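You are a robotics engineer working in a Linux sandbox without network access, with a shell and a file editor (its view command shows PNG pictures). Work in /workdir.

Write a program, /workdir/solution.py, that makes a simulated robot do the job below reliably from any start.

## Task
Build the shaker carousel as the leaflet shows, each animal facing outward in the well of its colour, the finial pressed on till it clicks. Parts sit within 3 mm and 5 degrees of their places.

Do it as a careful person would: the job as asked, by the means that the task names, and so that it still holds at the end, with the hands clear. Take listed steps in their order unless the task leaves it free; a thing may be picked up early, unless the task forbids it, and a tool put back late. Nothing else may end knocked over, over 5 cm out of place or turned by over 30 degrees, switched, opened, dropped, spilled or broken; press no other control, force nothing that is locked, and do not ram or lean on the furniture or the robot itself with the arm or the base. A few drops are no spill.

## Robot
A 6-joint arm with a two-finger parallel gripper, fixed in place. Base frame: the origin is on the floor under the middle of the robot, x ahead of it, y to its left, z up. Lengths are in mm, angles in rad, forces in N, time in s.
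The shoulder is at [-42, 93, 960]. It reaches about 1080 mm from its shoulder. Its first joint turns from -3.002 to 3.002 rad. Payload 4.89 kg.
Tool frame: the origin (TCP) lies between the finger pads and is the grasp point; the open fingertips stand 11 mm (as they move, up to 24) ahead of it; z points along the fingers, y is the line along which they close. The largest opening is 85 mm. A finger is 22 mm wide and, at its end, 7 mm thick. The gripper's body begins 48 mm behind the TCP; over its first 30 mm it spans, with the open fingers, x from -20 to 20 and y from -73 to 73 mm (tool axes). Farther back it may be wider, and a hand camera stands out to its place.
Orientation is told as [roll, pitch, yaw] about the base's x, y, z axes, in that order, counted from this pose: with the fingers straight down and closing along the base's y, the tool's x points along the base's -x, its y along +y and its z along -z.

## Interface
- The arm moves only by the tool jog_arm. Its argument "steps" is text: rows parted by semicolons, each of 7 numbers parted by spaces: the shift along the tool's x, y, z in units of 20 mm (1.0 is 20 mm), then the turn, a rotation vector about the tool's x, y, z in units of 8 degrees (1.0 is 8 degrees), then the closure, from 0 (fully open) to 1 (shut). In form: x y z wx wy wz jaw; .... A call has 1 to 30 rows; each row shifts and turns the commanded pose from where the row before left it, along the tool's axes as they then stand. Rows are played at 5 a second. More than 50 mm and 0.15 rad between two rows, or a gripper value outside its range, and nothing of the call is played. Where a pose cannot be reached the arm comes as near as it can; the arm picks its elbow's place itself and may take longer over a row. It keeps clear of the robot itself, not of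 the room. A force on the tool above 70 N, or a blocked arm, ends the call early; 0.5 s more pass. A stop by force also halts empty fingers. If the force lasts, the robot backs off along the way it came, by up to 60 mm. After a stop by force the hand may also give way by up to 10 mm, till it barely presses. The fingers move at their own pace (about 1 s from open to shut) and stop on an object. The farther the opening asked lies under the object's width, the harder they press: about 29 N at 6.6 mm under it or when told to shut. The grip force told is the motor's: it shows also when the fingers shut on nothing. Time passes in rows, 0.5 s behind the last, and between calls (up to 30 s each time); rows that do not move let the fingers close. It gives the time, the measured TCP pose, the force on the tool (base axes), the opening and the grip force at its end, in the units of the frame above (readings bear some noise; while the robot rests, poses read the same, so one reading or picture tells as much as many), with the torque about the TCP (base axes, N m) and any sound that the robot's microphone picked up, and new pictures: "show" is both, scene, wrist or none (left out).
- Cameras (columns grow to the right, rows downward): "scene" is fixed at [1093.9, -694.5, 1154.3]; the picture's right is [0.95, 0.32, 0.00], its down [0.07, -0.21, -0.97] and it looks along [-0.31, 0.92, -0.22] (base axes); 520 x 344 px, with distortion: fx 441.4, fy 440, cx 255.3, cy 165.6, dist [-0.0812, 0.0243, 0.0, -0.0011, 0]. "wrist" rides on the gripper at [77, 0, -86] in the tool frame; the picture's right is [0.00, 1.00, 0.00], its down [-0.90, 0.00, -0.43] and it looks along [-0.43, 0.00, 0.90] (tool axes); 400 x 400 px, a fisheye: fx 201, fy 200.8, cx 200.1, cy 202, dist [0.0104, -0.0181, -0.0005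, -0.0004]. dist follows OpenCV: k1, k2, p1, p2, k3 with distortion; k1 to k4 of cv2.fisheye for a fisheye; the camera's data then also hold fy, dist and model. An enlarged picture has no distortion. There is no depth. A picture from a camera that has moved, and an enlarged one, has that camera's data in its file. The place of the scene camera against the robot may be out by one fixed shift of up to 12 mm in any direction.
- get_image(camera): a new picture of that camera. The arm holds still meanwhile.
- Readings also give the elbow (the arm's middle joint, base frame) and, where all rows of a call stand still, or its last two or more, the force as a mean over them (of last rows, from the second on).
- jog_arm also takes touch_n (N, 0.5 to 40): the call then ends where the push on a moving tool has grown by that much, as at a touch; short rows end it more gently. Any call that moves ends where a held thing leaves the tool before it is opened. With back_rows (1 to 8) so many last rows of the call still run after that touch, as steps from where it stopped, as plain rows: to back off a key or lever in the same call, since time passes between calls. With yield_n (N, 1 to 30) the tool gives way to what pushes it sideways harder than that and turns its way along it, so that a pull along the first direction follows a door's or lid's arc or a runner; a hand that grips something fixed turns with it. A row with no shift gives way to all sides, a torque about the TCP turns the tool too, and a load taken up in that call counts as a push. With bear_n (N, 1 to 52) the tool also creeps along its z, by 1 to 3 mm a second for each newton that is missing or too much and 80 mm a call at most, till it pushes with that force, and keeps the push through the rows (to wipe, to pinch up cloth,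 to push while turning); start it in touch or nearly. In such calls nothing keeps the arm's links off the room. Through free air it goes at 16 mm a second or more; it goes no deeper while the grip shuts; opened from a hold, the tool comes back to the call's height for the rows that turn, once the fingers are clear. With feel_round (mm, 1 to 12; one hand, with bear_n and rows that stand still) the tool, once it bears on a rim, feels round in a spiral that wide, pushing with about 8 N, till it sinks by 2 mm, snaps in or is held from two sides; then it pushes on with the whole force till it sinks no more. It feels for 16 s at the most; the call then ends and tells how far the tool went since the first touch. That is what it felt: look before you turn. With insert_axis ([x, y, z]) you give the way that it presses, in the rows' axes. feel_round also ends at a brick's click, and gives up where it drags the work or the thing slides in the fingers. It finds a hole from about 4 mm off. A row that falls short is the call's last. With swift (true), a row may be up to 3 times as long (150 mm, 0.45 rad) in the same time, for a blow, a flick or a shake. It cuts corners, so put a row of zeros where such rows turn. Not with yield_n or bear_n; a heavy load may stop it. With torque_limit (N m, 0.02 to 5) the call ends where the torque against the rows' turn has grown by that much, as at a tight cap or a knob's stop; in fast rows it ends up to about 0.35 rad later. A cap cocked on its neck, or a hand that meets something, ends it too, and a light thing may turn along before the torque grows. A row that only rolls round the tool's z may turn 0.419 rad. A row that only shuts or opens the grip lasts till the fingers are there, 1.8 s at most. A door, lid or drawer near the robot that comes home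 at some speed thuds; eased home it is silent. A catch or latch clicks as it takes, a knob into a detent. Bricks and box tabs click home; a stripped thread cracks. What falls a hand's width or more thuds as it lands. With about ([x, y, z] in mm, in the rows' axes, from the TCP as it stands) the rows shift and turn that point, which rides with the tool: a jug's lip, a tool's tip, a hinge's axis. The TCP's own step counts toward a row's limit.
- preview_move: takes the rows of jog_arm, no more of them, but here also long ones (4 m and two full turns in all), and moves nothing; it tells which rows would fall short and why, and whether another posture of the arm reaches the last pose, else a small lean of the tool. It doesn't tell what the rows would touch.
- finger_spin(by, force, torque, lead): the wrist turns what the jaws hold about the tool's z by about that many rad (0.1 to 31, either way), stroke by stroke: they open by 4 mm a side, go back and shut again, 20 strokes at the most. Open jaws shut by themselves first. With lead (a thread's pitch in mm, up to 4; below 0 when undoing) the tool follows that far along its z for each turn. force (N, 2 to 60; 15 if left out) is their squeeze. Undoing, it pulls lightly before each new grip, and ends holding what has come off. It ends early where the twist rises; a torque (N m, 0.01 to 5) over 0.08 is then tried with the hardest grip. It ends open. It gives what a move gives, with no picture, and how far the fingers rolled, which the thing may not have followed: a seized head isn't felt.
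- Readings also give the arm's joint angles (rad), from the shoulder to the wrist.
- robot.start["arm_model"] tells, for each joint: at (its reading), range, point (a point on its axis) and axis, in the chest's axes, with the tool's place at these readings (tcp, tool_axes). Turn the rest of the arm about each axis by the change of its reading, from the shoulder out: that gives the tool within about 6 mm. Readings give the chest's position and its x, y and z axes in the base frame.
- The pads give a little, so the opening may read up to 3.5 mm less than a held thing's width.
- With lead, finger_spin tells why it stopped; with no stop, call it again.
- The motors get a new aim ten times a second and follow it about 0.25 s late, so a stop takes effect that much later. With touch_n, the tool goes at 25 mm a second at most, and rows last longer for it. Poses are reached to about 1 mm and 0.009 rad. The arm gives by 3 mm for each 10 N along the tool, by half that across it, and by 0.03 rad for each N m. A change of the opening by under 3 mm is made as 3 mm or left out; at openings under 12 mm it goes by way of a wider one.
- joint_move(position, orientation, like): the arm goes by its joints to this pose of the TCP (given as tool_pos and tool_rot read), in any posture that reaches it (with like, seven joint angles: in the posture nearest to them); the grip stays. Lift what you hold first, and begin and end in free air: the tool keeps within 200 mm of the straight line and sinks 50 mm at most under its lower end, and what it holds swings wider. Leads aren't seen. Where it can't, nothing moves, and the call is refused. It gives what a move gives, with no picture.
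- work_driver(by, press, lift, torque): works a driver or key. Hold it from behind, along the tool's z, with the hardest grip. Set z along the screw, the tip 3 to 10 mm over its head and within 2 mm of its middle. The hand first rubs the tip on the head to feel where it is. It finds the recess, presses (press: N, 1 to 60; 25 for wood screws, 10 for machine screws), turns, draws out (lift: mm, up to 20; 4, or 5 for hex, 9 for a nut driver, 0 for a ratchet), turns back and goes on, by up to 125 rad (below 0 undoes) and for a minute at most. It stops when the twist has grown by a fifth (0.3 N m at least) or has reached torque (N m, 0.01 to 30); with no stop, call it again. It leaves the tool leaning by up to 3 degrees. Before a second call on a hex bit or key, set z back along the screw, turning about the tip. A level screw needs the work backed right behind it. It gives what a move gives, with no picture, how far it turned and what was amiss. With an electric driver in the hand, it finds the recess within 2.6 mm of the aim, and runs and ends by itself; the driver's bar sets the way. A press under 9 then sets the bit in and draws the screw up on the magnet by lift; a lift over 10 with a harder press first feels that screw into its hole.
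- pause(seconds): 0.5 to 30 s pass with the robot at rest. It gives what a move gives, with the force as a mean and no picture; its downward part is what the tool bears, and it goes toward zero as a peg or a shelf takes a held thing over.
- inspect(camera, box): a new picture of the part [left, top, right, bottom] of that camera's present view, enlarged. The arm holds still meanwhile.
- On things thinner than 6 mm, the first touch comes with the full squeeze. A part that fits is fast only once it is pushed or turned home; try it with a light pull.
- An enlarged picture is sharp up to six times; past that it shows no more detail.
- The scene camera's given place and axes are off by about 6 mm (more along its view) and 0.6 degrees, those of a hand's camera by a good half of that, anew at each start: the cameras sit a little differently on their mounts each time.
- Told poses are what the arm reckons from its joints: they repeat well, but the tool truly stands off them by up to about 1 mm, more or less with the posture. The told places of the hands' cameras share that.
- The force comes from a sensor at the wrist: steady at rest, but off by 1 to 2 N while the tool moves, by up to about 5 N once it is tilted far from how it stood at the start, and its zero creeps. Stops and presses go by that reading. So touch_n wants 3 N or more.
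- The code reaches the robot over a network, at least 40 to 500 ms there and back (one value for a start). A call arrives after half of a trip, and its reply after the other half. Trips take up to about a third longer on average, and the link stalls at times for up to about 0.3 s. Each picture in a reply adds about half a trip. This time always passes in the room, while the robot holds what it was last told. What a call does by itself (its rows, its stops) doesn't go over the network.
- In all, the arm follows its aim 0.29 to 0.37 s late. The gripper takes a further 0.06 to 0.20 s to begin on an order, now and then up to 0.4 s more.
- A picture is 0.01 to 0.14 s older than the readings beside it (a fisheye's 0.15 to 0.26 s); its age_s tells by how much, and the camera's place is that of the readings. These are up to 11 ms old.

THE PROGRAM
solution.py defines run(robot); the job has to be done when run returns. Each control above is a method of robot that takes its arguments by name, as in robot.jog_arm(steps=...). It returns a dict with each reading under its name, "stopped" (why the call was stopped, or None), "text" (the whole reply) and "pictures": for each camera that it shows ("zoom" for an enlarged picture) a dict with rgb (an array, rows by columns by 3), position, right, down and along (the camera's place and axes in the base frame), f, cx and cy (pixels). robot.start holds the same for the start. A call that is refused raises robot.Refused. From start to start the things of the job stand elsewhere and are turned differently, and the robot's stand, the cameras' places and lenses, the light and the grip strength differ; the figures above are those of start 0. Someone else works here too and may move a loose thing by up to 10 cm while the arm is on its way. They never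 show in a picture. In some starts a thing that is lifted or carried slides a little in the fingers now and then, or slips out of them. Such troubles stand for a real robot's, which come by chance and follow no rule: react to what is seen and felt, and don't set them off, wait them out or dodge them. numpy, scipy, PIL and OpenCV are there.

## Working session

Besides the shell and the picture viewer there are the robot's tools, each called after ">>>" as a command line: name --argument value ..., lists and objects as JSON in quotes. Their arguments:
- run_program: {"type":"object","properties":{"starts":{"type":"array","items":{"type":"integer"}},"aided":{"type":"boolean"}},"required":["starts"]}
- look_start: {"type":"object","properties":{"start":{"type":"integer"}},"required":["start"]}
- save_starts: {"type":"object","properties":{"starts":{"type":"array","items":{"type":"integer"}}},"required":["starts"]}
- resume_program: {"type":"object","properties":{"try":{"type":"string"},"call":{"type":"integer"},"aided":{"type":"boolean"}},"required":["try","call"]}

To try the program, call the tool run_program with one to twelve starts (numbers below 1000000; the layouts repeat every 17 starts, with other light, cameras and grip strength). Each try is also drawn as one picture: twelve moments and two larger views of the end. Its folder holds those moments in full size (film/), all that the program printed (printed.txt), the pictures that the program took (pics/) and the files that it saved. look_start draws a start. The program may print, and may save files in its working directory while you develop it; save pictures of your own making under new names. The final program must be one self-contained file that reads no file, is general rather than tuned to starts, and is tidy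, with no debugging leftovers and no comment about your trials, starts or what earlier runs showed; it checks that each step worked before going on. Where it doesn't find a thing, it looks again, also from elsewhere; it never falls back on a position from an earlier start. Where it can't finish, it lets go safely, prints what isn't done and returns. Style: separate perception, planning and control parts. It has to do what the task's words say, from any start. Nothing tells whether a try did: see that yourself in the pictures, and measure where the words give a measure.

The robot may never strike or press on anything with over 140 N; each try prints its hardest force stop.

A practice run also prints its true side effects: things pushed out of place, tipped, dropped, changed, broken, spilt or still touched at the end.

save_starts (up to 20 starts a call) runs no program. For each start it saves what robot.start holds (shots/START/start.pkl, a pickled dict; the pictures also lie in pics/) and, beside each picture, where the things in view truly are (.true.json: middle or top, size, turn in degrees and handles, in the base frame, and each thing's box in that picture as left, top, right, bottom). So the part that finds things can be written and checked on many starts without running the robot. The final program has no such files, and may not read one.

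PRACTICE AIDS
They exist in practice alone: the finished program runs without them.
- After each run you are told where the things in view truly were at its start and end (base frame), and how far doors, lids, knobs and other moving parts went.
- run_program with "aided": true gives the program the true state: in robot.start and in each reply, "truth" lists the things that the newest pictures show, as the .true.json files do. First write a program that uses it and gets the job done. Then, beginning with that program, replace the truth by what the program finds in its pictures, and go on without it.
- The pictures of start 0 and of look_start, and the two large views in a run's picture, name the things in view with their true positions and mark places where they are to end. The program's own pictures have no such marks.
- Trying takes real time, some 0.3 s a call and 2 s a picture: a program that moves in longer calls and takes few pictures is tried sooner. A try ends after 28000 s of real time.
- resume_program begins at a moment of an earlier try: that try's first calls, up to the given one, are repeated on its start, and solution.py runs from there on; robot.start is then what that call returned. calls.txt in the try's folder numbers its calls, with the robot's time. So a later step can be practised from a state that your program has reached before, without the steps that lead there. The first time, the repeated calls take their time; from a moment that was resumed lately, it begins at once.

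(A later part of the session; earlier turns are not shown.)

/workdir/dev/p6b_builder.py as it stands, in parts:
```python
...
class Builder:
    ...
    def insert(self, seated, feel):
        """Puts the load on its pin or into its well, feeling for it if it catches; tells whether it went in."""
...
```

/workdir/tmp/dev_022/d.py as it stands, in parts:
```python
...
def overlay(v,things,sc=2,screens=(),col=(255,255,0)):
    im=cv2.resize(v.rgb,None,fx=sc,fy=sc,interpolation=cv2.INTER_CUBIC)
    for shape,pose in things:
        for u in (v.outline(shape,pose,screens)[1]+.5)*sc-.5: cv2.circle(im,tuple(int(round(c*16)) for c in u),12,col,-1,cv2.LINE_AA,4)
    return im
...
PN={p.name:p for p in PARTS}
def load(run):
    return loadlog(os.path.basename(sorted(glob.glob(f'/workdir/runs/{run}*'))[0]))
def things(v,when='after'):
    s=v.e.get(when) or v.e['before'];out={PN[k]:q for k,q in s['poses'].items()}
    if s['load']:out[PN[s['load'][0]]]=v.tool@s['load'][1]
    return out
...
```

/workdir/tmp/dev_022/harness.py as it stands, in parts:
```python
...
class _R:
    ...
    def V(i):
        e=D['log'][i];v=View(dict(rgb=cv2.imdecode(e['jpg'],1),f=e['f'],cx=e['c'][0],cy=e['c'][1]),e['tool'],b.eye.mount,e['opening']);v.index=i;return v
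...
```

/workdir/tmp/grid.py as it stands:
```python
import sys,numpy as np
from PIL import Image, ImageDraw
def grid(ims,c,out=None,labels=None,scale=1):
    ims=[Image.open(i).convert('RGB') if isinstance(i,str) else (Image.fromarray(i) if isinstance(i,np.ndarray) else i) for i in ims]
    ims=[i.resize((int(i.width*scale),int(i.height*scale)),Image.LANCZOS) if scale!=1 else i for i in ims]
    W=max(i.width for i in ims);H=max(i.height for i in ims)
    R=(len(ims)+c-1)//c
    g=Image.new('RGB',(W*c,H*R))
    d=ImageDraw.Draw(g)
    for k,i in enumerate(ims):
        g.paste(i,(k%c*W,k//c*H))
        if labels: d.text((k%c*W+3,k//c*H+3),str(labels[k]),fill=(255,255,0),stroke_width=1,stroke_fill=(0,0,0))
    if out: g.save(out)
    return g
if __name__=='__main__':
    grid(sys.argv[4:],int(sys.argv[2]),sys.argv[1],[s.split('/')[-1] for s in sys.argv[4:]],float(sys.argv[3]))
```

>>> run_program --starts '[47,41,43,45,46,48]' --aided true

```text
start 47: the program ran to its end; ended at 1500 s after 678 calls; force stops 0; side effects: none; picture: runs/025_start47/film.png
truly, at the start (base frame, mm): carousel foot middle [747.0, 198.0, 778.0], turned 175.0 degrees; brass bearing middle [698.0, 674.0, 745.0], turned 10.0 degrees; large tray middle [814.0, 453.0, 754.0], turned -90.0 degrees; hen shaker middle [919.0, 247.0, 771.0], turned -133.0 degrees; pig shaker middle [687.0, -195.0, 761.0], turned 41.0 degrees; fox shaker middle [572.0, -147.0, 778.0], turned -169.0 degrees; rabbit shaker middle [738.0, 26.0, 776.0], turned -152.0 degrees; bear shaker middle [563.0, -42.0, 775.0], turned -129.0 degrees; owl shaker middle [903.0, -138.0, 774.0], turned 154.0 degrees; cat shaker middle [657.0, -325.0, 778.0], turned 13.0 degrees; thick column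 middle [563.0, 188.0, 796.0], turned 10.0 degrees; small tray middle [890.0, -8.0, 754.0], turned -92.0 degrees; hen shaker middle [804.0, -131.0, 771.0], turned 107.0 degrees; owl shaker middle [607.0, 45.0, 774.0], turned -80.0 degrees; dog shaker middle [558.0, -320.0, 778.0], turned -66.0 degrees; bear shaker middle [680.0, -90.0, 775.0], turned -159.0 degrees
truly, at the end (base frame, mm): carousel foot middle [740.0, 203.0, 778.0], turned 174.0 degrees; large tray middle [740.0, 203.0, 784.0], turned -91.0 degrees; hen shaker middle [655.0, 204.0, 807.0], turned -91.0 degrees; pig shaker middle [687.0, 137.0, 797.0], turned -40.0 degrees; fox shaker middle [757.0, 120.0, 814.0], turned 12.0 degrees; rabbit shaker middle [816.0, 166.0, 812.0], turned 66.0 degrees; bear shaker middle [817.0, 239.0, 811.0], turned 115.0 degrees; owl shaker middle [761.0, 286.0, 810.0], turned 166.0 degrees; cat shaker middle [688.0, 270.0, 814.0], turned -143.0 degrees; thick column middle [740.0, 203.0, 854.0], turned 8.0 degrees; small tray middle [740.0, 203.0, 878.0], turned -91.0 degrees; hen shaker middle [687.0, 204.0, 901.0], turned -91.0 degrees; owl shaker middle [740.0, 149.0, 904.0], turned -1.0 degrees; dog shaker middle [793.0, 202.0, 908.0], turned 89.0 degrees; bear shaker middle [741.0, 257.0, 905.0], turned 179.0 degrees; thin column middle [740.0, 203.0, 946.0], turned -91.0 degrees
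Setback: the bearing has slipped out of the fingers.
Setback: the bearing does not sit right in the fingers.
Setback: the black cat has slipped out of the fingers.
Setback: the small tray has slipped out of the fingers.
The carousel is built and the finial has clicked.

start 41: the program ran to its end; ended at 2243 s after 838 calls; force stops 0; side effects: none; picture: runs/025_start41/film.png
truly, at the start (base frame, mm): carousel foot middle [601.0, 101.0, 778.0], turned 71.0 degrees; brass bearing middle [854.0, 204.0, 745.0], turned -132.0 degrees; large tray middle [831.0, 378.0, 754.0], turned 177.0 degrees; hen shaker middle [653.0, -239.0, 771.0], turned 129.0 degrees; pig shaker middle [891.0, -123.0, 761.0], turned -97.0 degrees; fox shaker middle [656.0, -316.0, 778.0], turned 63.0 degrees; rabbit shaker middle [496.0, -63.0, 776.0], turned -26.0 degrees; bear shaker middle [500.0, -361.0, 775.0], turned 83.0 degrees; owl shaker middle [598.0, -70.0, 774.0], turned -11.0 degrees; cat shaker middle [545.0, -168.0, 778.0], turned -130.0 degrees; thick column middle [568.0, 489.0, 796.0], turned -133.0 degrees; small tray middle [853.0, 15.0, 754.0], turned 104.0 degrees; hen shaker middle [556.0, -272.0, 771.0], turned 100.0 degrees; owl shaker middle [763.0, -135.0, 774.0], turned 104.0 degrees; dog shaker middle [479.0, -127.0, 778.0], turned -2.0 degrees; bear shaker middle [855.0, -189.0, 775.0], turned 130.0 degrees
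truly, at the end (base frame, mm): carousel foot middle [601.0, 101.0, 778.0], turned 71.0 degrees; large tray middle [601.0, 101.0, 784.0], turned 159.0 degrees; hen shaker middle [631.0, 179.0, 807.0], turned 159.0 degrees; pig shaker middle [803.0, 208.0, 753.0], turned 132.0 degrees; fox shaker middle [656.0, -316.0, 778.0], turned 63.0 degrees; rabbit shaker middle [539.0, 44.0, 812.0], turned -46.0 degrees; bear shaker middle [500.0, -361.0, 775.0], turned 83.0 degrees; owl shaker middle [672.0, 53.0, 810.0], turned 56.0 degrees; cat shaker middle [545.0, -168.0, 778.0], turned -130.0 degrees; thick column middle [568.0, 489.0, 796.0], turned -133.0 degrees; small tray middle [853.0, 15.0, 754.0], turned 104.0 degrees; hen shaker middle [556.0, -272.0, 771.0], turned 100.0 degrees; owl shaker middle [763.0, -135.0, 774.0], turned 104.0 degrees; dog shaker middle [479.0, -127.0, 778.0], turned -2.0 degrees; bear shaker middle [855.0, -189.0, 775.0], turned 130.0 degrees; thin column middle [501.0, 411.0, 794.0], turned -98.0 degrees
Setback: the pink pig has slipped out of the fingers.
Setback: the pink pig is not to be seen.
Setback: the pink pig is not to be seen.
Setback: the pink pig is not to be seen.
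Setback: the pink pig is not to be seen.
Setback: the pink pig is not to be seen.
Setback: the pink pig is not to be seen.
Not done: the pink pig, the brown bear, the black cat, the orange fox, the thick column, the small tray, the yellow hen, the red dog, the purple owl, the teal bear, the thin column, the canopy, the finial.

start 43: the program ran to its end; ended at 2092 s after 779 calls; force stops 0; side effects: none; picture: runs/025_start43/film.png
truly, at the start (base frame, mm): carousel foot middle [580.0, 460.0, 778.0], turned -41.0 degrees; brass bearing middle [375.0, 505.0, 745.0], turned -80.0 degrees; large tray middle [521.0, 750.0, 754.0], turned -134.0 degrees; hen shaker middle [695.0, 668.0, 771.0], turned -55.0 degrees; pig shaker middle [764.0, 356.0, 761.0], turned -8.0 degrees; fox shaker middle [726.0, 85.0, 778.0], turned -108.0 degrees; rabbit shaker middle [912.0, 279.0, 776.0], turned -127.0 degrees; bear shaker middle [1031.0, 168.0, 775.0], turned 72.0 degrees; owl shaker middle [852.0, 20.0, 774.0], turned -157.0 degrees; cat shaker middle [826.0, 275.0, 778.0], turned 172.0 degrees; thick column middle [258.0, 691.0, 796.0], turned -72.0 degrees; small tray middle [862.0, 493.0, 754.0], turned -41.0 degrees; hen shaker middle [698.0, 193.0, 771.0], turned 158.0 degrees; owl shaker middle [931.0, 191.0, 774.0], turned 173.0 degrees; dog shaker middle [791.0, 209.0, 778.0], turned 93.0 degrees; bear shaker middle [654.0, 273.0, 775.0], turned -18.0 degrees
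truly, at the end (base frame, mm): carousel foot middle [580.0, 459.0, 778.0], turned -44.0 degrees; large tray middle [580.0, 459.0, 784.0], turned -157.0 degrees; hen shaker middle [547.0, 537.0, 807.0], turned -158.0 degrees; pig shaker middle [497.0, 481.0, 797.0], turned -105.0 degrees; fox shaker middle [511.0, 409.0, 814.0], turned -53.0 degrees; rabbit shaker middle [575.0, 374.0, 812.0], turned -2.0 degrees; bear shaker middle [643.0, 403.0, 811.0], turned 49.0 degrees; owl shaker middle [664.0, 474.0, 810.0], turned 100.0 degrees; cat shaker middle [620.0, 533.0, 814.0], turned 151.0 degrees; thick column middle [580.0, 459.0, 854.0], turned -94.0 degrees; small tray middle [579.0, 459.0, 878.0], turned -157.0 degrees; hen shaker middle [559.0, 508.0, 901.0], turned -157.0 degrees; owl shaker middle [530.0, 439.0, 904.0], turned -67.0 degrees; dog shaker middle [599.0, 412.0, 908.0], turned 19.0 degrees; bear shaker middle [628.0, 481.0, 905.0], turned 113.0 degrees; thin column middle [580.0, 459.0, 946.0], turned -82.0 degrees
Setback: the bearing has slipped out of the fingers.
Setback: the fingers did not close on the white hen.
Setback: the white hen has slipped out of the fingers.
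Setback: the red dog has slipped out of the fingers.
Setback: the finial has slipped out of the fingers.
The carousel is built and the finial has clicked.

start 45: the program ran to its end; ended at 1535 s after 679 calls; force stops 0; side effects: none; picture: runs/025_start45/film.png
truly, at the start (base frame, mm): carousel foot middle [479.0, 612.0, 778.0], turned -48.0 degrees; brass bearing middle [284.0, 731.0, 745.0], turned 154.0 degrees; large tray middle [377.0, 933.0, 754.0], turned 112.0 degrees; hen shaker middle [571.0, 410.0, 771.0], turned -48.0 degrees; pig shaker middle [512.0, 338.0, 761.0], turned 123.0 degrees; fox shaker middle [407.0, 458.0, 778.0], turned -66.0 degrees; rabbit shaker middle [767.0, 183.0, 776.0], turned -29.0 degrees; bear shaker middle [779.0, 270.0, 775.0], turned -27.0 degrees; owl shaker middle [655.0, 300.0, 774.0], turned -99.0 degrees; cat shaker middle [558.0, 284.0, 778.0], turned 15.0 degrees; thick column middle [346.0, 521.0, 796.0], turned -4.0 degrees; small tray middle [751.0, 532.0, 754.0], turned -59.0 degrees; hen shaker middle [668.0, 181.0, 771.0], turned -130.0 degrees; owl shaker middle [888.0, 303.0, 774.0], turned 115.0 degrees; dog shaker middle [606.0, 357.0, 778.0], turned 139.0 degrees; bear shaker middle [444.0, 383.0, 775.0], turned 35.0 degrees
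truly, at the end (base frame, mm): carousel foot middle [479.0, 612.0, 778.0], turned -48.0 degrees; large tray middle [478.0, 612.0, 784.0], turned 89.0 degrees; hen shaker middle [563.0, 611.0, 807.0], turned 90.0 degrees; pig shaker middle [531.0, 678.0, 797.0], turned 140.0 degrees; fox shaker middle [461.0, 695.0, 814.0], turned -168.0 degrees; rabbit shaker middle [404.0, 649.0, 812.0], turned -116.0 degrees; bear shaker middle [402.0, 575.0, 811.0], turned -65.0 degrees; owl shaker middle [458.0, 528.0, 810.0], turned -14.0 degrees; cat shaker middle [531.0, 545.0, 814.0], turned 37.0 degrees; thick column middle [479.0, 611.0, 854.0], turned -6.0 degrees; small tray middle [478.0, 611.0, 878.0], turned 90.0 degrees; hen shaker middle [531.0, 611.0, 901.0], turned 90.0 degrees; owl shaker middle [479.0, 665.0, 904.0], turned 180.0 degrees; dog shaker middle [426.0, 611.0, 908.0], turned -90.0 degrees; bear shaker middle [478.0, 557.0, 905.0], turned 0.0 degrees; thin column middle [478.0, 612.0, 946.0], turned -51.0 degrees
Setback: the bearing has slipped out of the fingers.
Setback: the white hen is no longer where it was.
Setback: the pink pig cannot be put there as it is held.
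Setback: the small tray has slipped out of the fingers.
Setback: the thin column has slipped out of the fingers.
The carousel is built and the finial has clicked.

start 46: the program ran to its end; ended at 716 s after 353 calls; force stops 0; side effects: none; picture: runs/025_start46/film.png
truly, at the start (base frame, mm): carousel foot middle [540.0, 601.0, 778.0], turned -31.0 degrees; brass bearing middle [288.0, 807.0, 745.0], turned -163.0 degrees; large tray middle [461.0, 907.0, 754.0], turned -44.0 degrees; hen shaker middle [715.0, 213.0, 771.0], turned -66.0 degrees; pig shaker middle [627.0, 444.0, 761.0], turned 167.0 degrees; fox shaker middle [767.0, 351.0, 778.0], turned -45.0 degrees; rabbit shaker middle [758.0, 272.0, 776.0], turned 110.0 degrees; bear shaker middle [842.0, 324.0, 775.0], turned 152.0 degrees; owl shaker middle [635.0, 306.0, 774.0], turned -82.0 degrees; cat shaker middle [667.0, 374.0, 778.0], turned -87.0 degrees; thick column middle [658.0, 708.0, 796.0], turned 35.0 degrees; small tray middle [832.0, 558.0, 754.0], turned -49.0 degrees; hen shaker middle [823.0, 209.0, 771.0], turned -8.0 degrees; owl shaker middle [924.0, 229.0, 774.0], turned -25.0 degrees; dog shaker middle [450.0, 465.0, 778.0], turned 88.0 degrees; bear shaker middle [732.0, 472.0, 775.0], turned 2.0 degrees
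truly, at the end (base frame, mm): carousel foot middle [540.0, 601.0, 778.0], turned -31.0 degrees; large tray middle [540.0, 601.0, 784.0], turned -66.0 degrees; hen shaker middle [809.0, 319.0, 754.0], turned 125.0 degrees; pig shaker middle [627.0, 444.0, 761.0], turned 167.0 degrees; fox shaker middle [769.0, 353.0, 778.0], turned -44.0 degrees; rabbit shaker middle [758.0, 272.0, 776.0], turned 110.0 degrees; bear shaker middle [852.0, 332.0, 775.0], turned 142.0 degrees; owl shaker middle [636.0, 306.0, 774.0], turned -82.0 degrees; cat shaker middle [667.0, 374.0, 778.0], turned -87.0 degrees; thick column middle [658.0, 708.0, 796.0], turned 35.0 degrees; small tray middle [832.0, 558.0, 754.0], turned -49.0 degrees; hen shaker middle [823.0, 209.0, 771.0], turned -8.0 degrees; owl shaker middle [924.0, 229.0, 774.0], turned -25.0 degrees; dog shaker middle [450.0, 465.0, 778.0], turned 88.0 degrees; bear shaker middle [732.0, 472.0, 775.0], turned 2.0 degrees; thin column middle [349.0, 762.0, 794.0], turned -82.0 degrees
Setback: the white hen has slipped out of the fingers.
Setback: the white hen cannot be taken.
Setback: the white hen cannot be taken.
Setback: the white hen cannot be taken.
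Setback: the white hen cannot be taken.
Setback: the white hen cannot be taken.
Setback: the white hen cannot be taken.
Setback: the white hen cannot be taken.
Setback: the white hen cannot be taken.
Setback: the white hen cannot be taken.
Not done: the white hen, the blue rabbit, the green owl, the pink pig, the brown bear, the black cat, the orange fox, the thick column, the small tray, the yellow hen, the red dog, the purple owl, the teal bear, the thin column, the canopy, the finial.

start 48: the program ran to its end; ended at 2132 s after 927 calls; force stops 0; side effects: none; picture: runs/025_start48/film.png
truly, at the start (base frame, mm): carousel foot middle [471.0, 492.0, 778.0], turned 97.0 degrees; brass bearing middle [98.0, 796.0, 745.0], turned 24.0 degrees; large tray middle [291.0, 892.0, 754.0], turned -44.0 degrees; hen shaker middle [672.0, 610.0, 771.0], turned -108.0 degrees; pig shaker middle [873.0, 272.0, 761.0], turned 141.0 degrees; fox shaker middle [758.0, 189.0, 778.0], turned -93.0 degrees; rabbit shaker middle [555.0, 246.0, 776.0], turned 161.0 degrees; bear shaker middle [860.0, 150.0, 775.0], turned -21.0 degrees; owl shaker middle [713.0, 330.0, 774.0], turned 94.0 degrees; cat shaker middle [797.0, 117.0, 778.0], turned -117.0 degrees; thick column middle [294.0, 652.0, 796.0], turned 46.0 degrees; small tray middle [785.0, 452.0, 754.0], turned -50.0 degrees; hen shaker middle [580.0, 354.0, 771.0], turned -137.0 degrees; owl shaker middle [643.0, 401.0, 774.0], turned 90.0 degrees; dog shaker middle [644.0, 274.0, 778.0], turned 94.0 degrees; bear shaker middle [697.0, 236.0, 775.0], turned 28.0 degrees
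truly, at the end (base frame, mm): carousel foot middle [471.0, 492.0, 778.0], turned 97.0 degrees; large tray middle [471.0, 492.0, 784.0], turned -69.0 degrees; hen shaker middle [393.0, 461.0, 807.0], turned -69.0 degrees; pig shaker middle [446.0, 411.0, 797.0], turned -17.0 degrees; fox shaker middle [519.0, 422.0, 814.0], turned 35.0 degrees; rabbit shaker middle [555.0, 485.0, 812.0], turned 85.0 degrees; bear shaker middle [529.0, 555.0, 811.0], turned 137.0 degrees; owl shaker middle [458.0, 576.0, 810.0], turned -171.0 degrees; cat shaker middle [398.0, 534.0, 814.0], turned -120.0 degrees; thick column middle [471.0, 492.0, 854.0], turned 23.0 degrees; small tray middle [696.0, 512.0, 754.0], turned -127.0 degrees; hen shaker middle [580.0, 354.0, 771.0], turned -137.0 degrees; owl shaker middle [643.0, 401.0, 774.0], turned 90.0 degrees; dog shaker middle [644.0, 274.0, 778.0], turned 94.0 degrees; bear shaker middle [697.0, 236.0, 775.0], turned 28.0 degrees; thin column middle [346.0, 731.0, 794.0], turned -42.0 degrees
Setback: the fingers did not close on the bearing.
Setback: the brown bear has slipped out of the fingers.
Setback: the small tray has slipped out of the fingers.
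Setback: the small tray is not to be seen.
Setback: the small tray is not to be seen.
Setback: the small tray is not to be seen.
Setback: the small tray is not to be seen.
Setback: the small tray is not to be seen.
Setback: the small tray is not to be seen.
Setback: the small tray is not to be seen.
Setback: the small tray is not to be seen.
Setback: the small tray is not to be seen.
Not done: the small tray, the yellow hen, the red dog, the purple owl, the teal bear, the thin column, the canopy, the finial.
```

```bash
cd /workdir; grep -h DROP runs/025_start4{1,6,8}/log.txt; dev/lg 025_start41 "DROP pink" 300 120 | grep -E "(identify|cross_check) pink" | head -8; dev/lg 025_start46 "DROP white" 300 120 | grep -E "(identify|cross_check) |transfer" | head -8;  dev/lg 025_start48 "DROP small" 300 120 | grep -E "(identify|cross_check|find_disc) " | head -8; cat > tmp/h10.py <<'E'
import sys;sys.path.insert(0,'/workdir/dev')
from d import *
ims=[];lab=[]
for run,name in [a.split(':') for a in sys.argv[1:]]:
    D=load(run);V=D['views']
    call=int([l for l in open(glob.glob(f'runs/{run}*/log.txt')[0]) if 'DROP '+name in l or 'the '+name+' has slipped' in l][0][1:].split()[0])
    idx=[i for i,v in enumerate(V) if v.e['call']>call]
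    L=[i for i in idx if V[i].tag=='look_at:'+name][:4]
    for i in L:
        T=things(V[i]);ims.append(overlay(V[i],[(PN[name].shape,T[PN[name]])] if PN[name] in T else [],1));lab.append(f'{run[4:]} {i} {V[i].tag}')
grid(ims,4,'/workdir/tmp/a.png',lab)
E
python3 tmp/h10.py "025_start41:pink pig" "025_start46:white hen" "025_start48:small tray"
```

```text
[179 p60   38s] DROP pink pig [596. 160. 870.] 59
[127 p47   21s] DROP white hen [668. 326. 871.] 304
[230 p75   44s] DROP brown bear [836. 208. 871.] 463
[368 p114   78s] DROP small tray [586. 504. 963.] 116
[218 p77] identify pink pig sup 0.12 at [634.7 134.1 777.3] d [-11.7 6. 0.3] rot [ 3.8 -1.1 3.7]
[218 p77] identify pink pig sup 0.32 at [628.1 144. 792.6] d [-0.7 3.2 -3.6] rot [ 0.5 -4.3 -1.9]
[218 p77] identify pink pig sup 0.34 at [629.4 143.9 790.7] d [ 1.4 -0.1 -1.9] rot [-0.8 -0.8 -0.9]
[218 p77] identify pink pig sup 0.34 at [629.4 143.9 790.7] d [ 1.3 -0.1 -1.9] rot [ -0.9 -0.6 -15.8]
[218 p77] identify pink pig sup 0.29 at [629.1 144.1 791.2] d [ 1. 0.1 -1.5] rot [ -2. -1.7 -24.5]
[218 p77] identify pink pig sup 0.24 at [629.4 143.7 791.2] d [ 1.3 -0.3 -1.4] rot [-0.6 2. 9.2]
[218 p77] identify pink pig sup 0.21 at [629.4 143.9 790.9] d [ 1.3 -0.1 -1.7] rot [-1.6 1.2 4. ]
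[218 p77] identify pink pig sup 0.19 at [629.2 143.9 791.4] d [ 1.1 -0.1 -1.3] rot [-1.6 2. 3. ]
[157 p60] identify white hen sup 0.10 at [805.9 330.7 740.2] d [ 2.9 13.6 -0. ] rot [-0. -0. 5.]
[157 p60] identify white hen sup 0.35 at [832.8 304.7 765.3] d [ 3.4 6.6 -0.3] rot [0.5 0.7 0.1]
[157 p60] identify white hen sup 0.35 at [832.9 304.5 765.1] d [ 0. -0.1 -0.2] rot [ 0. 0. -0.4]
[157 p60] identify white hen sup 0.36 at [832.8 305. 765.3] d [-0. 0.3 -0. ] rot [-0.4 0.7 4.5]
[157 p60] identify white hen sup 0.36 at [832.8 304.9 765.4] d [-0. 0.3 0. ] rot [ -0.2 0.6 -10.3]
[157 p60] identify white hen sup 0.31 at [833. 303. 763.5] d [ 0.2 -1.6 -1.8] rot [ 0.4 0.9 -11.4]
[157 p60] identify white hen sup 0.19 at [833. 305.6 764.9] d [ 0.1 1. -0.4] rot [0.5 2.1 2.4]
[157 p60] identify white hen sup 0.19 at [833. 305.9 765.6] d [0.2 1.2 0.3] rot [-0.2 1. -5.6]
[408 p132] find_disc small tray sup 0.10 at [897.7 729.7 740.7] d [ 26.3 -11.8 0. ] rot [0. 0. 1.9]
[408 p132] find_disc small tray sup 0.11 at [694.2 511.4 740.7] d [-3.1 -4.1 -0. ] rot [-0. -0. 5.4]
[408 p132] find_disc small tray sup 0.14 at [797.3 804.8 740.7] d [17.9 1.3 0. ] rot [ 0. -0. -0.2]
[408 p132] find_disc small tray sup 0.09 at [951.7 701.4 740.7] d [-35.7 -16.1 -0. ] rot [ 0. -0. 0.8]
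[408 p132] find_disc small tray sup 0.16 at [695. 889.8 740.7] d [ 37.6 -21.7 0. ] rot [ 0. -0. -0.3]
[410 p133] identify small tray sup 0.08 at [692.8 513.4 740.7] d [-4.6 -2.1 -0. ] rot [ 0. -0. -0.1]
[410 p133] identify small tray sup 0.22 at [735. 548. 796.4] d [37.7 32.5 1.3] rot [-1.5 -2.7 -0.3]
[412 p134] identify small tray sup 0.07 at [694.8 511.3 740.7] d [-2.6 -4.2 -0. ] rot [ 0. 0. -2.2]
```

View /workdir/tmp/a.png

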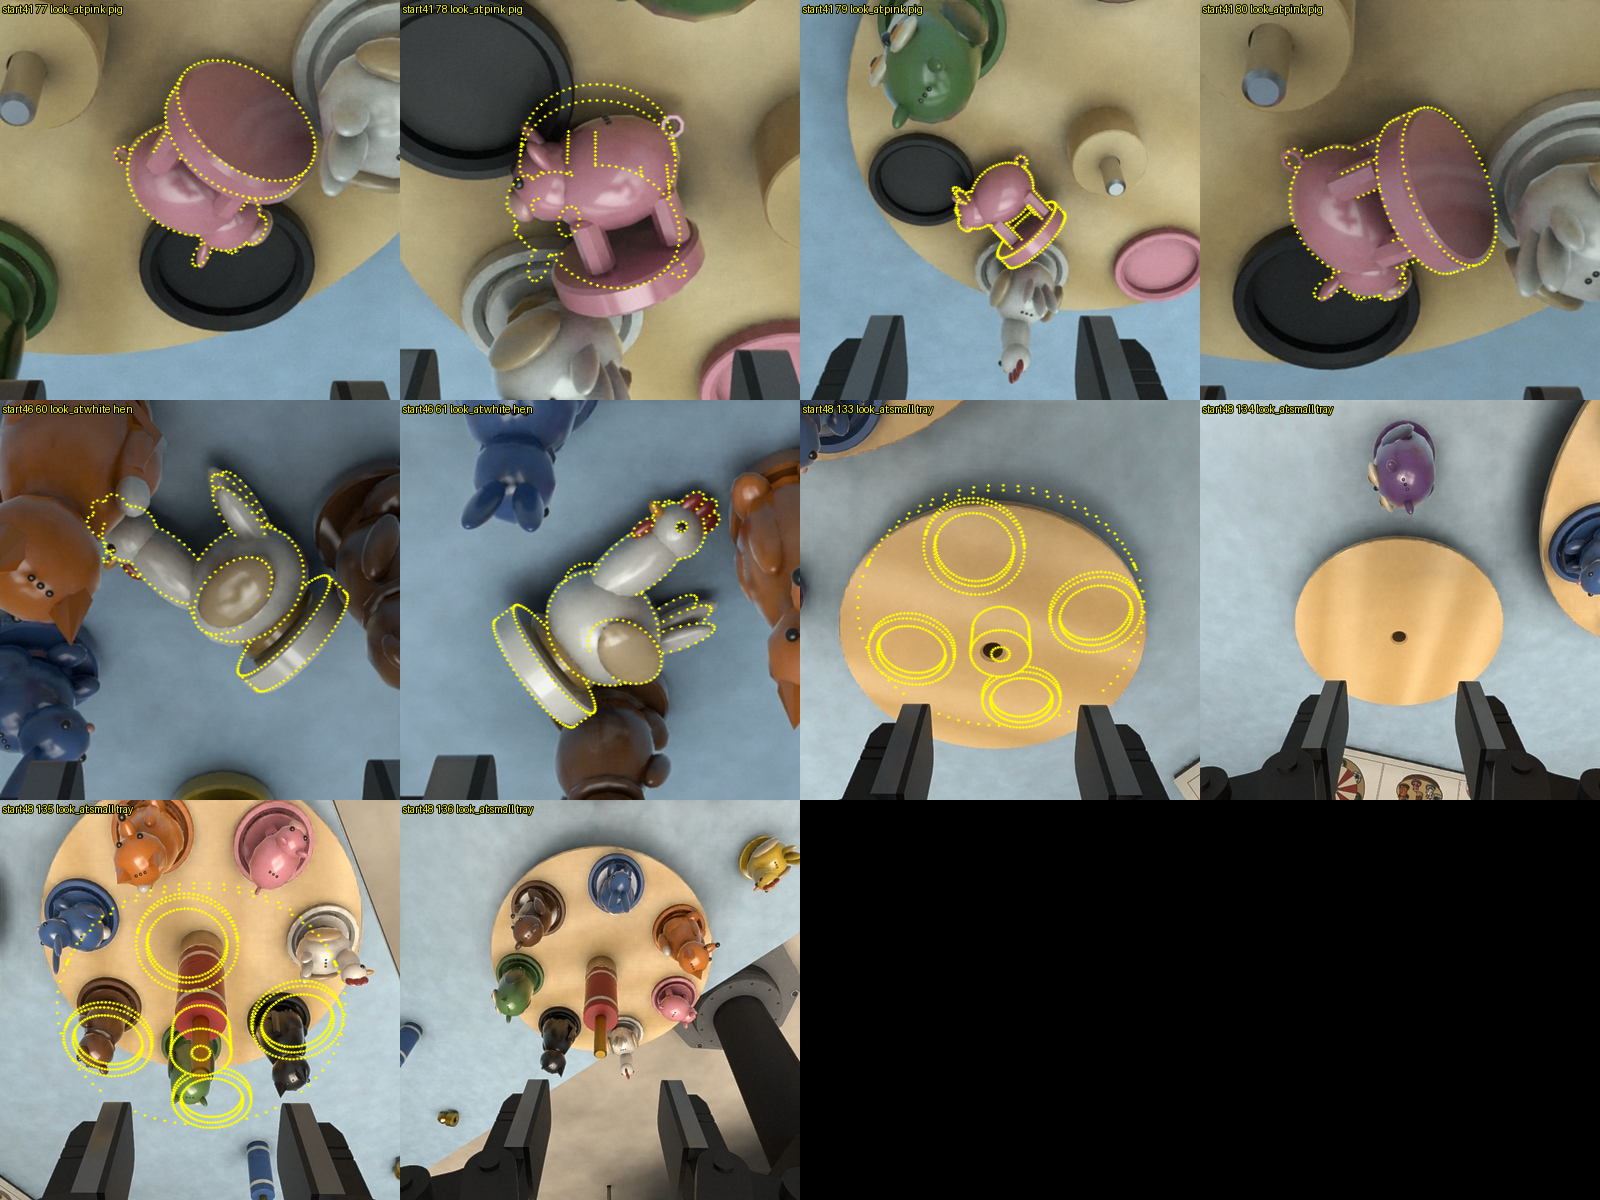

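```bash
cd /workdir; ls; ls dev; wc -l dev/p*.py solution.py; ls runs | tail -20
```

```text
dev
pics
runs
shots
solution.py
start0
tmp
animals0.txt
animals1.txt
build.sh
collect.py
d.py
devlib.py
ed.py
fitan.py
harness.py
lg
lib0.py
p1_geometry.py
p2_kit.py
p2b_robot.py
p3_perception.py
p3b_survey.py
p3c_bench.py
p4_planning.py
p5_control.py
p6a_scout.py
p6b_builder.py
res
sh
sm
x_drop.py
x_nopress.py
   263 dev/p1_geometry.py
   181 dev/p2_kit.py
   111 dev/p2b_robot.py
   258 dev/p3_perception.py
   121 dev/p3b_survey.py
   324 dev/p3c_bench.py
   320 dev/p4_planning.py
   157 dev/p5_control.py
   234 dev/p6a_scout.py
   294 dev/p6b_builder.py
  2369 solution.py
  4632 total
022_start45
022_start46
022_start47
022_start48
022_start49
022_start50
022_start54
023_start35
024_start35
024_start38
024_start40
024_start42
024_start44
024_start47
025_start41
025_start43
025_start45
025_start46
025_start47
025_start48
```

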